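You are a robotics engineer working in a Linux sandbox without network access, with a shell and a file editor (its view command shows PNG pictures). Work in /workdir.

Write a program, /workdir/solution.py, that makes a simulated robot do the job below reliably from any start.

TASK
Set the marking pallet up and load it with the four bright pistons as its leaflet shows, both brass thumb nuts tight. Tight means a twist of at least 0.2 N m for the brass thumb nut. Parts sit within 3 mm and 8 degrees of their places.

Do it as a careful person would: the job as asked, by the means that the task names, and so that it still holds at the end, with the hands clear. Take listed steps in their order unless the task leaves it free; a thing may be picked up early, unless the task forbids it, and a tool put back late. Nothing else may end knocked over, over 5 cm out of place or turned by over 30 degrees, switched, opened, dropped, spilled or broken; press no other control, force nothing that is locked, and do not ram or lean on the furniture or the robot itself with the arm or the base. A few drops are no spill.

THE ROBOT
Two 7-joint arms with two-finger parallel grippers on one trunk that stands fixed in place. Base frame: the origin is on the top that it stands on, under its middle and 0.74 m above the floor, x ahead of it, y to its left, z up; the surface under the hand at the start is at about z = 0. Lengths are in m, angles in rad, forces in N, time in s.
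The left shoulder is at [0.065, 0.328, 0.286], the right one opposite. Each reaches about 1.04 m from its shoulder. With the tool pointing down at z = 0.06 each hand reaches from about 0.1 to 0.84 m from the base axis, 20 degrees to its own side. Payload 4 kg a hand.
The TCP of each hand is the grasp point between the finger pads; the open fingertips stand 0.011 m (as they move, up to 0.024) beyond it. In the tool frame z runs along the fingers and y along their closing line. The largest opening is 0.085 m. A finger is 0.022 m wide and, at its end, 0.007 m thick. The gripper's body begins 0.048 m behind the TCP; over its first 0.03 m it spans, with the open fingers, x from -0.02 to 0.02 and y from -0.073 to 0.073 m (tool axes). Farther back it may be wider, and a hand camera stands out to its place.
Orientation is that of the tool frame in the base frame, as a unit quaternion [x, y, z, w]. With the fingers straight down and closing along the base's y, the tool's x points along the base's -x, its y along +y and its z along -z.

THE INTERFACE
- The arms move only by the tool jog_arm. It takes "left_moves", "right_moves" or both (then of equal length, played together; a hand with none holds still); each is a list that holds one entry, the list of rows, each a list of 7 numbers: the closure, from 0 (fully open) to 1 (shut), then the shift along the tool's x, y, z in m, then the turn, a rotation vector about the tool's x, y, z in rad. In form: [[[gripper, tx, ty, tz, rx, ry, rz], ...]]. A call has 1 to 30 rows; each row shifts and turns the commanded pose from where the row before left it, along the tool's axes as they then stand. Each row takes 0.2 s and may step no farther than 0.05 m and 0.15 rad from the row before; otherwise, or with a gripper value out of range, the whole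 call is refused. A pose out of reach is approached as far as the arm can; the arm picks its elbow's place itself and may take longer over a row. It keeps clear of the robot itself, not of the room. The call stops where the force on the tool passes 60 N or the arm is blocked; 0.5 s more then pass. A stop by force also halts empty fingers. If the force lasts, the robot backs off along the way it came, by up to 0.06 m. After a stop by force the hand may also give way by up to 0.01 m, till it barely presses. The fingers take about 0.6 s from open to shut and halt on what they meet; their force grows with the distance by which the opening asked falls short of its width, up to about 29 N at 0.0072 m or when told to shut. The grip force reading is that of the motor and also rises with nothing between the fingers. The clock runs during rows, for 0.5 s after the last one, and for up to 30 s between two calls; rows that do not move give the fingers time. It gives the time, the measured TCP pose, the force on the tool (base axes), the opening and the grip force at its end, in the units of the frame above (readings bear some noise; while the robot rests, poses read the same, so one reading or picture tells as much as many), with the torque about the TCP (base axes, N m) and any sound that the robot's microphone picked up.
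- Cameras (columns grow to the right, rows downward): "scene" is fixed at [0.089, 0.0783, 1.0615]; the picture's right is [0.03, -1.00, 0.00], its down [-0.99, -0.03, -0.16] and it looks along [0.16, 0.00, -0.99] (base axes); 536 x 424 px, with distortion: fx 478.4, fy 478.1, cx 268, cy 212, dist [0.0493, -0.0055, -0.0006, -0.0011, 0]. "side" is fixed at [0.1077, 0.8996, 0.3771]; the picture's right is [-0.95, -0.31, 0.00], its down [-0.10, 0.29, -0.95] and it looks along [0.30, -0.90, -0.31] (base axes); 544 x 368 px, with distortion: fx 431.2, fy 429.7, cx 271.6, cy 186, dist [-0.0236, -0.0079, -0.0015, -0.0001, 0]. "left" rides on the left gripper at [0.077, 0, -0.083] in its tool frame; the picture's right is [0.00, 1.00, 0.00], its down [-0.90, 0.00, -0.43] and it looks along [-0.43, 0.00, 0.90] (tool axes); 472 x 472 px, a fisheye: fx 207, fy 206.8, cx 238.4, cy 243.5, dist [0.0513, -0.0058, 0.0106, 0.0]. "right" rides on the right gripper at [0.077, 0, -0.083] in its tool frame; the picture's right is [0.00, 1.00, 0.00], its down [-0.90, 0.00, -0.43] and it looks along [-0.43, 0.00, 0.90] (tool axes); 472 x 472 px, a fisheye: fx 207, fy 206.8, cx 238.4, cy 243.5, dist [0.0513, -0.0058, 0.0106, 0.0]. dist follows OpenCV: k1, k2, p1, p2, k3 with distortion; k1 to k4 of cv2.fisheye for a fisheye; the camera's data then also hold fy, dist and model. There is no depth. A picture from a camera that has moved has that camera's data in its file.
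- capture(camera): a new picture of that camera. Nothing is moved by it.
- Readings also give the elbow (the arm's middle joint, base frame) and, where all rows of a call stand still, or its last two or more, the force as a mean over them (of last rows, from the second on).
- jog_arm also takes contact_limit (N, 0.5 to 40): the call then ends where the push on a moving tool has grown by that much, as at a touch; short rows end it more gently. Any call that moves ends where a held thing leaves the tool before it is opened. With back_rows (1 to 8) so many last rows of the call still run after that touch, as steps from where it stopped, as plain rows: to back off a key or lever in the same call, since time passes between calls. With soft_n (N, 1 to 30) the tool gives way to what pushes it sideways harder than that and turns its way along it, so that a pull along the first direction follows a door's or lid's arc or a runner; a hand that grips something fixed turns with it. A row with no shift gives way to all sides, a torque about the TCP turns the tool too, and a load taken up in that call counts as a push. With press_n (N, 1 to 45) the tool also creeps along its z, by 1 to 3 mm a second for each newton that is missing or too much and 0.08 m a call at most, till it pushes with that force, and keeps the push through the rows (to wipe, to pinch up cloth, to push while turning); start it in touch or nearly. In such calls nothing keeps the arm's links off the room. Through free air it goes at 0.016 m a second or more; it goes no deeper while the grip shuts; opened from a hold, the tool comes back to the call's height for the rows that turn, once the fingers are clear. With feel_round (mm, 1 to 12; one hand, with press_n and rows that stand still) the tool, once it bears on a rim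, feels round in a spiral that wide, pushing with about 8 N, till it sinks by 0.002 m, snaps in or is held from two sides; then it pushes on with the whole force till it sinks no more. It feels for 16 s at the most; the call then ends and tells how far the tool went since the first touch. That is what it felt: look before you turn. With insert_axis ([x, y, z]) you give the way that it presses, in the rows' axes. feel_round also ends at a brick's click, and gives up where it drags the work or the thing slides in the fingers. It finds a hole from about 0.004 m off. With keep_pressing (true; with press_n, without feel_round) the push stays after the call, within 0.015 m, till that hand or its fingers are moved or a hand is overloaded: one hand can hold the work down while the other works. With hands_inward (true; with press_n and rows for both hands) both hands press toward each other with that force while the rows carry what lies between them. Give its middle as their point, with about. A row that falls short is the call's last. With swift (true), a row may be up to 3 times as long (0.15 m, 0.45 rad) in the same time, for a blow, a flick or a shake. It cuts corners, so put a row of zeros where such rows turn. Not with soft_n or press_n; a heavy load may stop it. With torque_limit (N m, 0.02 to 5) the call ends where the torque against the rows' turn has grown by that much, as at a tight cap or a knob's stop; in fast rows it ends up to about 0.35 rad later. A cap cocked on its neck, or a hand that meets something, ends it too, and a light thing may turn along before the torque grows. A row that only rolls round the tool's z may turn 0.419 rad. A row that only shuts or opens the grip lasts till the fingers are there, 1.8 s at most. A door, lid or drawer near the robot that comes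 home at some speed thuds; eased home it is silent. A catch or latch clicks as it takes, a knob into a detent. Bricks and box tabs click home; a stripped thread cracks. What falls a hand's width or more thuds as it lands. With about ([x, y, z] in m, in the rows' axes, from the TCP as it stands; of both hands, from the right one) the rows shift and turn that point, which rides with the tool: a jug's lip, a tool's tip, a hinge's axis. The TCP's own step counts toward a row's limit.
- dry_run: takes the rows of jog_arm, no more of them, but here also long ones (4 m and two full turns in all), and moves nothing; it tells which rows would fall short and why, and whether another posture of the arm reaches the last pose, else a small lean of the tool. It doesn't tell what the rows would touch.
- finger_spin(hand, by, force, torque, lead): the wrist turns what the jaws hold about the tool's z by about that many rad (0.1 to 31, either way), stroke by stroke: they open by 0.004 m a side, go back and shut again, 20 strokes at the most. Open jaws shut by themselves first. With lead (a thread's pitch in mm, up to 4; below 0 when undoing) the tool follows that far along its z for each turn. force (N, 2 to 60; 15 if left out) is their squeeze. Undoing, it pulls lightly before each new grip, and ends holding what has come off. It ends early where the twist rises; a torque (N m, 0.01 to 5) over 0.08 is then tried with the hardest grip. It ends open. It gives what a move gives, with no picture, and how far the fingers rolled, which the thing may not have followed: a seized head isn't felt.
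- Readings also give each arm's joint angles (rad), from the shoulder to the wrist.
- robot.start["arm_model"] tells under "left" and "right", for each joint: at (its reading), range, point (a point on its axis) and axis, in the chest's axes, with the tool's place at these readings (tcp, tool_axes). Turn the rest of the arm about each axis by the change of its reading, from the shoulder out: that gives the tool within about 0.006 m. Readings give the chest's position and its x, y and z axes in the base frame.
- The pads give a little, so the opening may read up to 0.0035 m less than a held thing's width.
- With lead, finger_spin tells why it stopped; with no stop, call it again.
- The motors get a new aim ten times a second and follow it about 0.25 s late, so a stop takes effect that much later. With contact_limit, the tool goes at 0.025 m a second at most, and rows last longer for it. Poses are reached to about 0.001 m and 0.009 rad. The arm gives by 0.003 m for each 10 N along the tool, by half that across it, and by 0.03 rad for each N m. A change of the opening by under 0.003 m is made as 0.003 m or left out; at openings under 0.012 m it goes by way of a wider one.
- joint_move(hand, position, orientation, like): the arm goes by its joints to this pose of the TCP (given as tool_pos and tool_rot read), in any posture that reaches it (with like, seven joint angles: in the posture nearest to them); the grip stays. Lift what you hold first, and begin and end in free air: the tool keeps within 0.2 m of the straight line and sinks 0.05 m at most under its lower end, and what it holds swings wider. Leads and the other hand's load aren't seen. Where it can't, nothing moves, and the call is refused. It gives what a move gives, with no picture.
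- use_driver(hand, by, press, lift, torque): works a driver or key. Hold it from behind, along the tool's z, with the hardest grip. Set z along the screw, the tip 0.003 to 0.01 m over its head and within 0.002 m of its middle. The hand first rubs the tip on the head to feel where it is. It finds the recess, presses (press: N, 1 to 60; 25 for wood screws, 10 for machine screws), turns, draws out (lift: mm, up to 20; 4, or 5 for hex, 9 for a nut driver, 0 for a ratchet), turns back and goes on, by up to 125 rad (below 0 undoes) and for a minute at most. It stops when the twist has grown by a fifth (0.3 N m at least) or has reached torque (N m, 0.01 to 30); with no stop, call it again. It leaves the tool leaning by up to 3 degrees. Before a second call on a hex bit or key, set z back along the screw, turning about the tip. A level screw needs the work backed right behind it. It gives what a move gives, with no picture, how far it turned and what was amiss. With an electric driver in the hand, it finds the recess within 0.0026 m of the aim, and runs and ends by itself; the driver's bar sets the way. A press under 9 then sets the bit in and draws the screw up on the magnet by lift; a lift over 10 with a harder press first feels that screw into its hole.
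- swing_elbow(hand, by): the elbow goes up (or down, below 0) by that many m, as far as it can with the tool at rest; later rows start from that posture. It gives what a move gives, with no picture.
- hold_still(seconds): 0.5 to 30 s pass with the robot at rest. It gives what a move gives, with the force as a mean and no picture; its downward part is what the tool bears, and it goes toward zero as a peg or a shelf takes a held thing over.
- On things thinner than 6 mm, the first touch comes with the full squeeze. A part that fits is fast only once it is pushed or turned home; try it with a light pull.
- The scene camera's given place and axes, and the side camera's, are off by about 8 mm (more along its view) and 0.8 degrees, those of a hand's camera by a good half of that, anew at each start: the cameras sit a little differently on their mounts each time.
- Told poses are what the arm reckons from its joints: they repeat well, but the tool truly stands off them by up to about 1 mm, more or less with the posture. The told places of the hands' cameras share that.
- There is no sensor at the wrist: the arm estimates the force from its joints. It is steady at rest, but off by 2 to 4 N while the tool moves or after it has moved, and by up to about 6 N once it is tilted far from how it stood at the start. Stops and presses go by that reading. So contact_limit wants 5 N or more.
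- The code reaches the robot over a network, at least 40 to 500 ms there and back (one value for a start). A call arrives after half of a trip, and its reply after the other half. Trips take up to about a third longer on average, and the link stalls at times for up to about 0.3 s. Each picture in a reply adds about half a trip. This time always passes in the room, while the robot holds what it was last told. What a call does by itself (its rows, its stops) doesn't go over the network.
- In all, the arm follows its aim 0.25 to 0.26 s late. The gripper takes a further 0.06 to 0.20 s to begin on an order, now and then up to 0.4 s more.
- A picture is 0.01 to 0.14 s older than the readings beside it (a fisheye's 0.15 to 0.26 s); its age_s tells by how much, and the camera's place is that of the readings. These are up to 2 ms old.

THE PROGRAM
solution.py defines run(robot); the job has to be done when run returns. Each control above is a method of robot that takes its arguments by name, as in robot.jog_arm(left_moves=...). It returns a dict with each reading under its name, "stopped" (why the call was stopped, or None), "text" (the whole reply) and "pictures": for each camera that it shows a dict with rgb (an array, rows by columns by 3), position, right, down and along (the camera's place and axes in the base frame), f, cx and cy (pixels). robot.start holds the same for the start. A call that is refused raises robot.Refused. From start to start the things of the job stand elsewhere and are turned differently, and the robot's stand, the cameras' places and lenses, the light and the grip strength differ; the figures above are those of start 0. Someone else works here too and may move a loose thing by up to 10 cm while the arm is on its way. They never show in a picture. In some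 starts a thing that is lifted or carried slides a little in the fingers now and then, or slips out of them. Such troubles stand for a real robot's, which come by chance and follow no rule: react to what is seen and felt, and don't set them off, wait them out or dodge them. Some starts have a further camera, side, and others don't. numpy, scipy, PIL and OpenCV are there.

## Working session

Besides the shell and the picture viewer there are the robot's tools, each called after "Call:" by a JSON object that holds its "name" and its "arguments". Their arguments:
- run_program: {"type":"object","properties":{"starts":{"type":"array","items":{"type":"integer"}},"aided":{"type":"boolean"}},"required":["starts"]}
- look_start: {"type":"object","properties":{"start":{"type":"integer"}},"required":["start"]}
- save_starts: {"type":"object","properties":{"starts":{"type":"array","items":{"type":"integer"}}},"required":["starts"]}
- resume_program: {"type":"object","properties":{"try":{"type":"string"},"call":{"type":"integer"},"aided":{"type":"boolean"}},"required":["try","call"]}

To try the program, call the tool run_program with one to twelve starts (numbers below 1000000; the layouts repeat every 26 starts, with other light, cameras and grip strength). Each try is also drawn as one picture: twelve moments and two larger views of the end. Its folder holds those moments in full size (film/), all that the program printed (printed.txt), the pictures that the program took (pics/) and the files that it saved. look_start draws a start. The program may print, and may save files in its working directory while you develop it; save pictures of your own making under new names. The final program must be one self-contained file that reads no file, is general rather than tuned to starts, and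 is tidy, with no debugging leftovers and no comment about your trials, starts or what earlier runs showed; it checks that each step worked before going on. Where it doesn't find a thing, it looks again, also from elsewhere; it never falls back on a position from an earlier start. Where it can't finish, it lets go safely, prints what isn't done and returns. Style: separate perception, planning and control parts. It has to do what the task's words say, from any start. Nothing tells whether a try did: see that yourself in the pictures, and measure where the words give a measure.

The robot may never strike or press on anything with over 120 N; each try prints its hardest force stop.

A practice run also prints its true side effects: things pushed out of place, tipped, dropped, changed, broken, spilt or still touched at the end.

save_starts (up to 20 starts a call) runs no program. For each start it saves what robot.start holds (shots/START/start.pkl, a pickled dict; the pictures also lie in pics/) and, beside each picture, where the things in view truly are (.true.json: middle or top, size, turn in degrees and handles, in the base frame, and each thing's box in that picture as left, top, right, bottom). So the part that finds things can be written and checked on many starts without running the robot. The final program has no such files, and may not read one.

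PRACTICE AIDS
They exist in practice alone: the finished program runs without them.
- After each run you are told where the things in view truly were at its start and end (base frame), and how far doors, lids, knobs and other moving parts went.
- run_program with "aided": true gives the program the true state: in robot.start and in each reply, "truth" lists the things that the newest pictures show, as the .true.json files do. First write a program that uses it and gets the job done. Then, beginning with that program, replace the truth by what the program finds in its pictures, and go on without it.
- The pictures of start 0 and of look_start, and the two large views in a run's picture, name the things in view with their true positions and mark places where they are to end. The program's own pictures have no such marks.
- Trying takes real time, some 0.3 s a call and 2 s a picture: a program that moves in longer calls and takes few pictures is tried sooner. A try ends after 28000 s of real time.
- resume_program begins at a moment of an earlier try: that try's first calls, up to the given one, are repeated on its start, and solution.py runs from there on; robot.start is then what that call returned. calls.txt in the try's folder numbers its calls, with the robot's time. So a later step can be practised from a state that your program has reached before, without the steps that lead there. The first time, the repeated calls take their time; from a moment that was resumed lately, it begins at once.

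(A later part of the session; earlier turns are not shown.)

Call:
{"name": "run_program", "arguments": {"starts": [17]}}

```text
start 17: the program ran to its end; ended at 695 s after 309 calls; force stops 0; side effects: none; picture: runs/012_start17/film.png
truly, at the start (base frame, m): marking pallet middle [0.352, 0.058, 0.045], turned -88.0 degrees; blue spigot middle [0.256, 0.426, 0.016], turned 111.0 degrees; index pin middle [0.179, 0.119, 0.016], turned 155.0 degrees; wide bright piston middle [0.292, -0.191, 0.023], turned -122.0 degrees; red spigot middle [0.255, 0.249, 0.031], turned 0.0 degrees; index pin middle [0.424, 0.428, 0.016], turned -127.0 degrees; narrow bright piston middle [0.168, -0.009, 0.02], turned -28.0 degrees; red spigot middle [0.113, 0.117, 0.018], turned -16.0 degrees; index pin middle [0.162, 0.198, 0.016], turned 119.0 degrees; narrow bright piston middle [0.191, -0.27, 0.02], turned -58.0 degrees; blue spigot middle [0.325, 0.251, 0.027], turned 0.0 degrees; index pin middle [0.493, -0.031, 0.016], turned 171.0 degrees; wide bright piston middle [0.071, -0.099, 0.023], turned 90.0 degrees; spacer sleeve middle [0.438, 0.37, 0.046], turned -90.0 degrees; spacer sleeve middle [0.438, 0.322, 0.046], turned -90.0 degrees; mask plate middle [0.426, -0.19, 0.013], turned -93.0 degrees
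truly, at the end (base frame, m): marking pallet middle [0.352, 0.058, 0.045], turned -88.0 degrees; blue spigot middle [0.299, 0.1, 0.025], turned -108.0 degrees; index pin middle [0.272, 0.015, 0.024], turned 22.0 degrees; wide bright piston middle [0.292, -0.191, 0.023], turned -122.0 degrees; red spigot middle [0.405, 0.099, 0.029], turned 90.0 degrees; index pin middle [0.434, 0.02, 0.031], turned 94.0 degrees; narrow bright piston middle [0.168, -0.009, 0.02], turned -28.0 degrees; red spigot middle [0.299, 0.016, 0.029], turned -89.0 degrees; index pin middle [0.268, 0.093, 0.022], turned 39.0 degrees; narrow bright piston middle [0.191, -0.27, 0.02], turned -58.0 degrees; blue spigot middle [0.406, 0.018, 0.025], turned 83.0 degrees; index pin middle [0.5, 0.112, 0.007], turned -58.0 degrees; wide bright piston middle [0.071, -0.099, 0.023], turned 90.0 degrees; spacer sleeve middle [0.438, 0.37, 0.046], turned -90.0 degrees; spacer sleeve middle [0.438, 0.322, 0.046], turned -90.0 degrees; mask plate middle [0.426, -0.19, 0.013], turned -93.0 degrees
a {'press_n': 10, 'feel_round': 3.0} [435.1  20.7  62.3] e[-0.7 -0.6 -5.3] F[3.2 2.7 8.1] op 14.1 t 658 the left tool went since the first touch: [-0.0008, -0.0006, -0.0051]
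  #294 l jog_a {'contact_limit': 8.0} [436.1  19.7  53.9] e[ 1.  -1.   0.3] F[3.4 0.7 9.5] op 14.1 t 660 
  #295 l jog_a  [436.2  19.5  53.8] e[ 1.1 -1.2  0.2] F[-0.8 -0.1  1.8] op 22.9 t 661 
  #296 l jog_a  [431.1  20.8  99.6] e[-4.   0.1 -4. ] F[-0.5 -0.2 -0.5] op 22.9 t 663 
  #297 capture
     seated index pin (437.1 19.9 22.7) yaw -87.3 tilt 1.5 sc 0.65 gr 0.87 S vs release d [0.4 1.  0.9] r [-0.2 -1.  -0. ] vs goal d [-1.7 -1.  -0.8] r [0.3 1.5 0. ]
     pallet sup 0.93 n 246 d [ 0.3 -0.2  0.4] r [0. 0. 0.]
  #298 l jog_a  [431.7  20.4 158.9] e[-3.4 -0.3 -4.2] F[-0.5  0.1  0.6] op 22.9 t 664 
== STATE 298 index pin
== PICK index pin (480.3 109.4 18.6) yaw -72.5 tilt 73.5 sc 0.82 gr 1.66 L left cost 3.3 pitch 22 goal 1.2s
  #299 l joint  [403.  105.5 120.6] e F[-1.9 -0.2 -0.7] op 22.9 t 673 
  #300 l joint  [408.8  75.2  78.9] e F[ 0.4  1.1 -0.7] op 22.9 t 681 
  #301 l jog_a  [408.8  75.2  78.9] e[ 0.5 -0.  -0. ] F[ 0.5  1.1 -0.7] op 40.0 t 682 
  #302 capture
     + index pin (498.7 111.8 6.3) yaw -51.9 tilt 59.5 sc 0.79 gr 1.00 L
     + spacer sleeve (474.5 501.2 14.1) yaw -9.9 tilt 97.0 sc 0.65 gr 2.31 L
     - index pin (440.6 92.9 22.0) yaw -12.0 tilt 2.0 sc 0.03 gr 0.88 S
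     - index pin (480.3 109.4 18.6) yaw -72.5 tilt 73.5 sc 0.82 gr 1.66 L
     focus index pin (480.3 109.4 18.6) yaw -72.5 tilt 73.5 sc 0.82 gr 1.66 L d [-0.  0.  0.] r [0. 0. 0.]
== STATE 302 index pin
== PICK index pin (498.7 111.8 6.3) yaw -51.9 tilt 59.5 sc 0.79 gr 1.00 L left cost 1.7 pitch 15 goal 0.7s
  #303 l joint  [440.2  74.2  77.5] e F[-0.7  0.7 -1. ] op 40.0 t 686 
  #304 l jog_a  [439.6  75.2  77.6] e[-0.1  0.4 -0.2] F[-0.1  0.6 -1.3] op 22.9 t 687 
  #305 capture
     focus index pin (499.2 111.7 2.8) yaw -52.6 tilt 49.4 sc 0.82 gr 0.92 L d [ 0.1 -2.8 -2.1] r [-10.2  -0.3   0.1]
  #306 l jog_a  [451.3  83.6  85.6] e[ 0.6 -0.2  0.2] F[-0.2  0.3 -1. ] op 22.9 t 689 
  #307 l jog_a {'contact_limit': 9} [484.8 103.6  27.2] e[-0.2  0.1 -0.4] F[-0.6  0.5  0.6] op 22.9 t 693 
  #308 capture
     focus index pin (500.2 112.2 -1.7) yaw -58.7 tilt 90.2 sc 0.77 gr 0.63 L d [-0.2 -2.7 -3.8] r [40.8 -1.6 -6.4]
  #309 l jog_a  [449.9  84.2  85.4] e[-0.8  0.4 -0. ] F[ 1.5  1.6 -0.2] op 22.9 t 695 
== STATE 309 index pin
found no way to grip the index pin
not done: index pin
real 604 s cpu 35 s calls 309
```

```bash
cd /workdir && awk '/== SURVEY/{f=1} f' runs/012_start17/printed.txt | grep -v "capture" | cut -c1-210 | sed 's/the force on the tool changed by as much as was asked; the commanded pose now lies on the row.s line, as far along as the tool got/CONTACT/; s/the left tool went since the first touch/went/; s/ (left hand)//' | head -150
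```

```text
== SURVEY
     blue spigot (325.3 262.3 20.0) yaw -0.2 tilt 0.0 sc 0.81 gr 1.41 S
     blue spigot (244.6 419.8 9.8) yaw 110.0 tilt 26.5 sc 0.84 gr 1.42 L
     index pin (161.9 198.4 14.0) yaw 0.0 tilt 0.0 sc 0.92 gr 1.32 S
     index pin (177.9 119.6 14.0) yaw -0.6 tilt 0.0 sc 0.82 gr 1.17 S
     index pin (493.8 -31.2 14.0) yaw -0.1 tilt 0.0 sc 0.93 gr 1.48 S
     index pin (423.6 427.9 14.0) yaw 0.0 tilt 0.0 sc 0.83 gr 1.39 S
     key (460.5 243.4 20.0) yaw 85.4 tilt 0.0 sc 0.88 gr 1.38 S
     mask plate (425.9 -189.9 0.0) yaw 86.4 tilt 0.0 sc 0.92 gr 2.13 S
     narrow piston (168.3 -8.9 -0.0) yaw -28.1 tilt 0.0 sc 0.94 gr 1.17 S
     narrow piston (190.8 -269.8 0.0) yaw -55.9 tilt 0.0 sc 0.86 gr 1.97 S
     red spigot (254.7 263.6 20.0) yaw -0.1 tilt 0.0 sc 0.86 gr 1.27 S
     red spigot (117.5 133.1 11.6) yaw -15.6 tilt 12.2 sc 0.85 gr 1.33 L
     spacer sleeve (438.1 322.0 20.0) yaw -1.5 tilt 0.0 sc 1.08 gr 1.13 S
     spacer sleeve (438.1 370.3 20.0) yaw 0.1 tilt 0.0 sc 0.89 gr 1.18 S
     thumb nut (485.9 313.6 20.0) yaw 0.1 tilt 0.0 sc 0.97 gr 1.20 S
     thumb nut (486.0 369.7 20.0) yaw 0.4 tilt 0.0 sc 0.91 gr 1.25 S
     wide piston (71.2 -98.9 -0.0) yaw -87.9 tilt 0.0 sc 0.90 gr 2.19 S
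     wide piston (291.8 -190.8 -0.0) yaw 56.3 tilt 0.0 sc 1.04 gr 1.43 S
== STATE 23 blue spigot
== PICK blue spigot (244.6 419.8 9.8) yaw 110.0 tilt 26.5 sc 0.84 gr 1.42 L left cost 0.7 pitch 0 goal 0.2s
  #24 l joint  [243.9 467.2 105.7] e F[ 1.7 -0.3  1.2] op 85.1 t 79 
  #25 l jog_a  [243.9 467.2 105.7] e[-0.  -0.3  0.4] F[ 1.7 -0.3  1.3] op 38.5 t 81 
     focus blue spigot (245.4 419.1 11.2) yaw 109.3 tilt 26.5 sc 0.86 gr 0.97 L d [-1.5 -0.4  0.9] r [-0.8  0.2 -0.9]
  #27 l jog_a  [243.  467.1 106.4] e[-0.3  0.5 -0.4] F[1.5 0.4 1. ] op 38.5 t 82 
  #28 l jog_a {'contact_limit': 9} [244.5 435.4  44.6] e[-0.2 -0.   0.5] F[0.2 1.6 1.5] op 38.5 t 86 
     focus blue spigot (245.5 419.1 11.4) yaw 109.9 tilt 26.8 sc 0.71 gr 0.67 L d [-0.1 -0.1  0.1] r [0.6 0.2 0.8]
  #30 l jog_a  [244.8 435.6  43.8] e[ 0.1  0.2 -0.3] F[0.3 1.8 1.4] op 14.8 t 88 
  #31 l jog_a  [244.7 436.1 164.5] e[ 0.   0.7 -0.3] F[ 0.1  0.5 -0.8] op 14.8 t 90 
== PUT (310.8 96.1 18.0) yaw -87.7 tilt 0.0 cost 0.5
  #32 l joint  [320.  318.8 155.1] e F[-1.3  1.7  0.9] op 14.8 t 93 
  #33 l joint  [310.6  95.6 167.2] e F[-0.1  1.3 -0.4] op 14.8 t 96 
  #34 l jog_a  [310.6  95.9 167.1] e[-0.2 -0.4  0.1] F[-0.1  1.4 -0.5] op 14.8 t 96 
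     held sup 0.77 n 219 shift [-1.2 -0.5 -0.3] rot [ 0.4 -0.7 -0.4]
     pallet sup 0.97 n 579 d [ 0.2  0.  -0. ] r [ 0. -0.  0.]
  #36 l jog_a  [311.1  94.9 166.9] e[ 0.6 -0.4 -0.1] F[-0.5  1.  -0.5] op 14.8 t 98 
  #37 l jog_a  [310.7  94.8  69.6] e[ 0.2 -0.5 -0.2] F[-1.4 -0.3  1.2] op 14.8 t 100 
     held sup 0.81 n 218 shift [-0.2  0.2 -0.2] rot [0.2 0.1 0.1]
     pallet sup 0.97 n 461 d [-0.5 -0.3 -0. ] r [-0.1 -0.  -0. ]
  #39 l jog_a  [310.6  95.   66.8] e[ 0.  -0.5 -0.7] F[-1.1 -0.4  0.9] op 14.8 t 101 
  #40 l jog_a {'contact_limit': 8.0} [310.9  94.9  63.8] e[ 0.3 -0.6 11.3] F[-0.7  0.4  2.8] op 14.8 t 103 stopped in row 5: the force on the tool changed by as much as was asked; the commanded pose
  #41 l jog_a {'press_n': 10, 'feel_round': 3.0} [310.4  96.1  53.6] e[ -0.5   1.2 -10.2] F[-0.6  0.9  2.2] op 14.8 t 108 went: [-0.0006, 0.0013, -0.0101] | stopped in row 2 
  #42 l jog_a {'contact_limit': 8.0} [310.4  96.1  53.6] e[0.  0.  1.1] F[-0.8  1.4  4.4] op 14.8 t 109 
  #43 l jog_a  [310.4  96.1  52.6] e[0.  0.  0.1] F[-0.3  1.2  1.6] op 21.1 t 110 
  #44 l jog_a  [310.6  96.5 102.9] e[0.2 0.4 0.4] F[-0.7 -0.2 -0.8] op 21.1 t 112 
     seated blue spigot (310.7 96.7 17.6) yaw -88.6 tilt 1.1 sc 0.77 gr 0.89 S vs release d [ 0.2 -0.2  0.5] r [ 0.   0.7 -0.9] vs goal d [-0.3  0.2 -0.4] r [ 0.9  0.5 -0.9]
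     pallet sup 0.97 n 492 d [0.2 0.4 0.1] r [-0.  -0.1  0. ]
  #46 l jog_a  [310.7  96.2 167.4] e[0.3 0.1 0.4] F[-1.   0.1 -1.7] op 21.1 t 113 
== STATE 46 blue spigot
== PICK blue spigot (325.3 262.3 20.0) yaw -0.2 tilt 0.0 sc 0.81 gr 1.41 S left cost 0.5 pitch 0 goal 0.0s
  #47 l joint  [325.2 262.7 126.8] e F[-0.4 -0.8 -0.5] op 21.1 t 117 
  #48 l jog_a  [325.1 262.6 126.8] e[-0.2  0.3  0.1] F[-0.4 -0.8 -0.5] op 38.5 t 118 
     focus blue spigot (325.1 262.9 20.0) yaw -0.2 tilt 0.0 sc 0.97 gr 0.97 S d [-0.3  0.6  0. ] r [-0.  0.  0.]
  #50 l jog_a  [325.2 262.6 126.8] e[ 0.1 -0.3  0.1] F[-0.4 -0.8 -0.5] op 38.5 t 119 
  #51 l jog_a {'contact_limit': 9} [325.  262.9  56. ] e[-0.1 -0.  -0.7] F[-0.7  0.8  1.8] op 38.5 t 123 
     focus blue spigot (325.1 262.9 20.0) yaw -0.2 tilt 0.0 sc 0.94 gr 0.67 S d [ 0. -0.  0.] r [ 0.  0. -0.]
  #53 l jog_a  [325.2 262.8  56.2] e[ 0.1 -0.1 -0.5] F[-0.6  0.7  2. ] op 14.8 t 125 
  #54 l jog_a  [325.2 263.3 166.2] e[ 0.1  0.4 -0.5] F[-0.2  0.8 -1.9] op 14.8 t 127 
== PUT (394.0 19.3 18.0) yaw 92.3 tilt 0.0 cost 0.3
  #55 l joint  [393.9  18.8 165.8] e F[-1.   1.5 -0.5] op 14.8 t 134 
  #56 l jog_a  [394.1  18.9 165.9] e[ 0.1 -0.3 -0.1] F[-1.   1.5 -0.4] op 14.8 t 135 
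     held sup 0.76 n 219 shift [-0.4  0.1  0.1] rot [ 0.2 -0.9  0. ]
     pallet sup 0.95 n 483 d [ 0.1 -0.   0.1] r [ 0.1 -0.1  0. ]
  #58 l jog_a  [394.   18.8 165.6] e[ 0.2 -0.2 -0.4] F[-0.8  1.  -0.3] op 14.8 t 136 
  #59 l jog_a  [394.2  19.8  68.9] e[ 0.4  0.8 -0.2] F[-0.9  0.   0.1] op 14.8 t 138 
     held sup 0.77 n 219 shift [ 0.   0.1 -0.5] rot [ 0.2 -0.2  0.2]
     pallet sup 0.95 n 362 d [0.  0.  0.3] r [ 0.1 -0.2 -0. ]
  #61 l jog_a  [394.   19.4  66.3] e[ 0.4  0.5 -0.3] F[-0.7 -0.5  0.1] op 14.8 t 140 
  #62 l jog_a {'contact_limit': 8.0} [394.   19.1  54.5] e[0.4 0.2 2.9] F[0.1 0.  1.7] op 14.8 t 142 stopped in row 8: the force on the tool changed by as much as was asked; the commanded pose now l
  #63 l jog_a  [394.   19.1  54.5] e[0. 0. 0.] F[ 0.5 -0.1  1.4] op 21.1 t 144 
  #64 l jog_a  [393.4  19.1 104.4] e[-0.6  0.  -0.1] F[-0.2  0.4 -1.2] op 21.1 t 146 
     seated blue spigot (394.4 19.4 17.6) yaw 92.8 tilt 0.9 sc 0.79 gr 0.89 S vs release d [ 0.2 -0.1 -1.3] r [-1.1 -0.   0.4] vs goal d [ 0.2 -0.4 -0.4] r [-0.9  0.3  0.5]
     pallet sup 0.94 n 402 d [-0.2  0.1 -0. ] r [ 0.1 -0.1 -0. ]
  #66 l jog_a  [393.5  18.3 166.1] e[-0.5 -0.8  0.1] F[ 0.7  0.4 -0.9] op 21.1 t 147 
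== STATE 66 red spigot
== PICK red spigot (255.3 263.1 20.0) yaw -0.4 tilt 0.0 sc 1.06 gr 0.89 S left cost 1.2 pitch 15 goal 0.3s
  #67 l joint  [278.9 262.6 132.7] e F[0.4 0.2 2.2] op 21.1 t 154 
  #68 l jog_a  [278.9 262.5 132.7] e[ 0.  -0.4  0.1] F[0.4 0.4 2.3] op 38.5 t 156 
     focus red spigot (255.2 263.1 20.0) yaw -0.3 tilt 0.0 sc 1.07 gr 0.99 S d [-0.1 -0.   0. ] r [-0.   0.   0.1]
  #70 l jog_a  [278.9 262.5 132.7] e[ 0.1 -0.4  0.1] F[0.4 0.3 2.4] op 38.5 t 157 
  #71 l jog_a {'contact_limit': 9} [259.9 262.5  65.1] e[-0.8 -0.5  0.1] F[-0.7  0.6  1.9] op 38.5 t 160 
     focus red spigot (255.1 263.1 20.0) yaw -0.1 tilt 0.0 sc 1.02 gr 0.68 S d [-0.1 -0.   0. ] r [-0.  -0.   0.2]
  #73 l jog_a  [260.3 262.5  65.3] e[-0.4 -0.5  0.3] F[-0.8  0.5  2.1] op 12.6 t 162 
  #74 l jog_a  [260.4 263.  175.3] e[-0.3 -0.   0.3] F[-0.4  0.1 -1.3] op 12.6 t 164 
== PUT (390.9 99.4 18.0) yaw 92.2 tilt 0.0 cost 0.2
  #75 l joint  [390.6 104.5 175.4] e F[ 0.1  1.6 -0.4] op 12.6 t 169 
  #76 l jog_a  [390.6 104.6 175.4] e[-0.1  0.4  0.3] F[ 0.2  1.5 -0.3] op 12.6 t 170 
     held sup 0.80 n 191 shift [-0.3  0.3 -0. ] rot [ 0.2 -0.5  0.4]
     pallet sup 0.85 n 412 d [ 0.2 -0.3  0.1] r [-0.  -0.1 -0. ]
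  #78 l jog_a  [389.7 104.  175. ] e[-0.4  0.1 -0.1] F[0.6 1.7 0.5] op 12.6 t 171 
  #79 l jog_a  [389.6 104.2  78. ] e[-0.5  0.3 -0. ] F[0.9 1.2 0.7] op 12.6 t 174 
     held sup 0.70 n 190 shift [-0.4 -0.1 -0.2] rot [ 0.1 -0.4 -0.3]
     pallet sup 0.75 n 307 d [-0.   0.2  0.5] r [ 0.1 -0.1  0.1]
  #81 l jog_a  [390.4 104.1  75.7] e[ 0.1  0.1 -0.1] F[-0.2  0.9  0.6] op 12.6 t 175 
  #82 l jog_a {'contact_limit': 8.0} [390.8 103.6  63.5] e[ 0.5 -0.4  2.7] F[-0.1  1.9  6.6] op 12.6 t 177 
  #83 l jog_a  [390.8 103.9  63.5] e[ 0.5 -0.1  2.7] F[0.7 1.5 2.4] op 21.8 t 179 
  #84 l jog_a  [389.9 104.3 110.8] e[-0.4  0.3  0. ] F[-0.2  0.9  0.7] op 21.8 t 180 
     seated red spigot (391.4 98.7 17.4) yaw 92.1 tilt 1.4 sc 0.84 gr 0.88 S vs release d [ 0.2 -0.2 -1.4] r [ 0.2  0.9 -0. ] vs goal d [-0.6 -0.6 -0.6] r [ 0.3  1.3 -0.2]
     pallet sup 0.77 n 320 d [-0.1  0.3  0.2] r [ 0.1 -0.1 -0. ]
  #86 l jog_a  [390.1 103.9 175.5] e[-0.2 -0.1  0.4] F[ 0.   1.  -0.2] op 21.8 t 182 
== STATE 86 red spigot
== PICK red spigot (117.5 133.1 11.6) yaw -15.6 tilt 12.2 sc 0.85 gr 1.33 L left cost 0.7 pitch 0 goal 0.0s
  #87 l joint  [114.2 109.6 122.6] e F[ 0.  -0.2  0. ] op 21.8 t 184 
  #88 l jog_a  [114.6 109.  122.9] e[-0.1 -0.2  0.1] F[ 0.   0.1 -0.4] op 38.1 t 185 
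     focus red spigot (117.5 133.2 11.6) yaw -16.0 tilt 12.4 sc 0.92 gr 0.96 L d [ 0.   0.1 -0. ] r [ 0.1  0.3 -0.4]
  #90 l jog_a  [115.6 109.2 123. ] e[0.3 0.3 0.3] F[-0.9  0.1  0. ] op 38.1 t 187 
  #91 l jog_a {'contact_limit': 9} [116.7 124.1  54.3] e[ 0.   0.2 -0.1] F[-0.6 -0.2  0.7] op 38.1 t 191 
     focus red spigot (117.8 133.0 11.3) yaw -16.2 tilt 12.1 sc 0.92 gr 0.68 L d [ 0.3 -0.2 -0.2] r [-0.1 -1.2 -0.1]
  #93 l jog_a  [116.8 124.   54.4] e[0.1 0.1 0. ] F[-0.6 -0.1  0.9] op 12.6 t 192 
  #94 l jog_a  [116.6 123.9 174.3] e[-0.1  0.   0.4] F[-1.9  0.1 -1.3] op 12.6 t 195 
== PUT (314.3 16.3 18.0) yaw -87.8 tilt 0.0 cost 0.2
  #95 l joint  [314.3  15.7 173.6] e F[-1.8 -0.2 -1.1] op 12.6 t 201 
  #96 l jog_a  [314.2  15.8 173.6] e[-0.1  0.1 -0.3] F[-1.8 -0.2 -1.1] op 12.6 t 201 
     held sup 0.81 n 183 shift [-1.   0.5  0.6] rot [-0.4 -1.2  0.7]
     pallet sup 0.93 n 348 d [-0.  -0.5  0.1] r [-0.  -0.   0.1]
  #98 l jog_a  [314.5  15.1 174. ] e[ 0.3 -0.4  0.1] F[-1.1 -0.1 -1.6] op 12.6 t 202 
  #99 l jog_a  [313.9  16.1  77.1] e[-0.3  0.6 -0.4] F[-0.7  0.8  0.4] op 12.6 t 205 
     held sup 0.70 n 178 shift [ 0.6 -0.  -0.5] rot [-0.1  2.8  0.6]
     pallet sup 0.81 n 225 d [-0.2 -0.   0.3] r [ 0.1  0.1 -0.1]
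  #101 l jog_a  [314.4  14.3  75.4] e[ 0.3 -0.1  0.4] F[-1.1  0.5 -0.1] op 12.6 t 206 
  #102 l jog_a {'contact_limit': 8.0} [314.   14.1  62.9] e[-0.1 -0.3  2.9] F[-1.4  0.3  2.3] op 12.6 t 209 stopped in row 8: the force on the tool changed by as much as was asked; the commanded pos
  #103 l jog_a  [314.   14.1  62.9] e[0. 0. 0.] F[-1.1  0.2  1.8] op 21.8 t 210 
  #104 l jog_a  [314.   14.3 113.6] e[0.  0.2 0.7] F[-0.6  0.5 -0.9] op 21.8 t 212 
     seated red spigot (314.2 17.1 17.3) yaw -86.7 tilt 1.4 sc 0.74 gr 0.92 S vs release d [-1.1  0.6 -1.6] r [0.6 1.4 1. ] vs goal d [-0.7  0.4 -0.7] r [0.5 1.3 1. ]
     pallet sup 0.83 n 233 d [-0.4 -0.1 -0.2] r [0.2 0.  0. ]
  #106 l jog_a  [313.8  14.6 174. ] e[-0.2  0.5  0.1] F[-1.8  0.  -0.5] op 21.8 t 213 
== STATE 106 index pin
== PICK index pin (178.9 118.9 14.0) yaw 0.6 tilt 0.0 sc 1.05 gr 0.55 S left cost 0.5 pitch 8 goal 0.6s
  #107 l joint  [185.4 108.3 113.2] e F[-0.5 -0.5  0.3] op 21.8 t 216 
  #108 l jog_a  [185.5 108.3 113.2] e[ 0.5  0.  -0.2] F[-0.5 -0.4  0.2] op 40.0 t 217 
     focus index pin (178.9 118.9 14.0) yaw 1.8 tilt 0.0 sc 0.98 gr 0.91 S d [ 0. -0.  0.] r [-0.  -0.   1.2]
  #110 l jog_a  [185.5 108.2 113.2] e[ 0.5 -0.  -0.2] F[-0.5 -0.5  0.2] op 40.0 t 218 
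  #111 l jog_a {'contact_limit': 9} [179.6 116.6  44. ] e[-0.6 -0.1 -0.1] F[-0.1 -0.1  1.1] op 40.0 t 222 
     focus index pin (178.9 119.0 14.0) yaw 1.0 tilt 0.0 sc 0.85 gr 0.62 S d [0.  0.1 0. ] r [ 0.  -0.  -0.8]
  #113 l jog_a  [179.7 116.5  44.1] e[-0.5 -0.2  0. ] F[-0.1 -0.2  1.2] op 14.1 t 223 
  #114 l jog_a  [179.6 116.8 164.1] e[-0.6  0.1  0. ] F[-0.3  0.2 -0.7] op 14.1 t 226 
== PUT (271.8 15.1 23.5) yaw -132.7 tilt 0.0 cost 0.3
  #115 l joint  [269.5  15.3 163.5] e F[-0.6  1.   1.4] op 14.1 t 233 
  #116 l jog_a  [269.5  15.3 163.6] e[ 0.1 -0.3 -0.4] F[-0.6  1.   1.3] op 14.1 t 233 
     held sup 0.78 n 55 shift [-2.2  1.   1.4] rot [ 0.1 -8.8  0. ]
     pallet sup 0.87 n 232 d [0.4 0.7 0.1] r [ 0.   0.  -0.1]
  #118 l jog_a  [271.   14.  164.1] e[ 0.1 -0.1  0.1] F[-0.7  0.   1.5] op 14.1 t 235 
  #119 l jog_a  [271.   14.5  74.2] e[0.1 0.4 0.1] F[-1.   0.7  1.1] op 14.1 t 237 
     held sup 0.83 n 39 shift [ 0.2 -0.6  0.1] rot [-0.1  1.6  0. ]
     pallet sup 0.80 n 197 d [0.  0.5 0.5] r [0.1 0.  0. ]
  #121 l jog_a  [271.   14.4  72.2] e[-0.1 -0.3  0.1] F[-1.1  0.1  0.3] op 14.1 t 238 
  #122 l jog_a {'contact_limit': 8.0} [271.9  14.6  68. ] e[ 0.8 -0.1 14.9] F[-0.5  1.1  1. ] op 14.1 t 240 stopped in row 6: the force on the tool changed by as much as was asked; the commanded pos
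  #123 l jog_a {'press_n': 10, 'feel_round': 3.0} [271.9  11.4  61.8] e[ 0.  -3.2 -6.2] F[-0.4  1.   1.6] op 14.1 t 246 went: [-0.0002, -0.0028, -0.006] | stopped in row 2 (l
  #124 l jog_a {'contact_limit': 8.0} [271.8  11.4  61.8] e[-0.1  0.   8.7] F[-0.5  1.3  1.5] op 14.1 t 248 stopped in row 4: the force on the tool changed by as much as was asked; the commanded pos
  #125 l jog_a {'press_n': 10, 'feel_round': 3.0} [270.1  15.3  51.1] e[ -1.7   3.9 -10.7] F[-0.3 -1.1  3.2] op 14.1 t 255 went: [-0.0018, 0.004, -0.0106] | stopped in row 2 
```

```bash
cd /workdir && ls && wc -l src/*.py
```

```text
build.py
dev
pics
runs
shots
solution.py
src
start0
tmp
tools_truth.py
    16 src/00_head.py
   101 src/10_geometry.py
   149 src/15_solid.py
    95 src/20_chain.py
    47 src/25_hand.py
   135 src/30_parts.py
   131 src/40_camera.py
   129 src/45_fit.py
    14 src/47_calibrate.py
   117 src/50_layout.py
   125 src/55_detect.py
    54 src/56_ground.py
   214 src/58_scene.py
   127 src/60_space.py
   216 src/65_planner.py
   120 src/70_arm.py
   291 src/80_job.py
  2081 total
```

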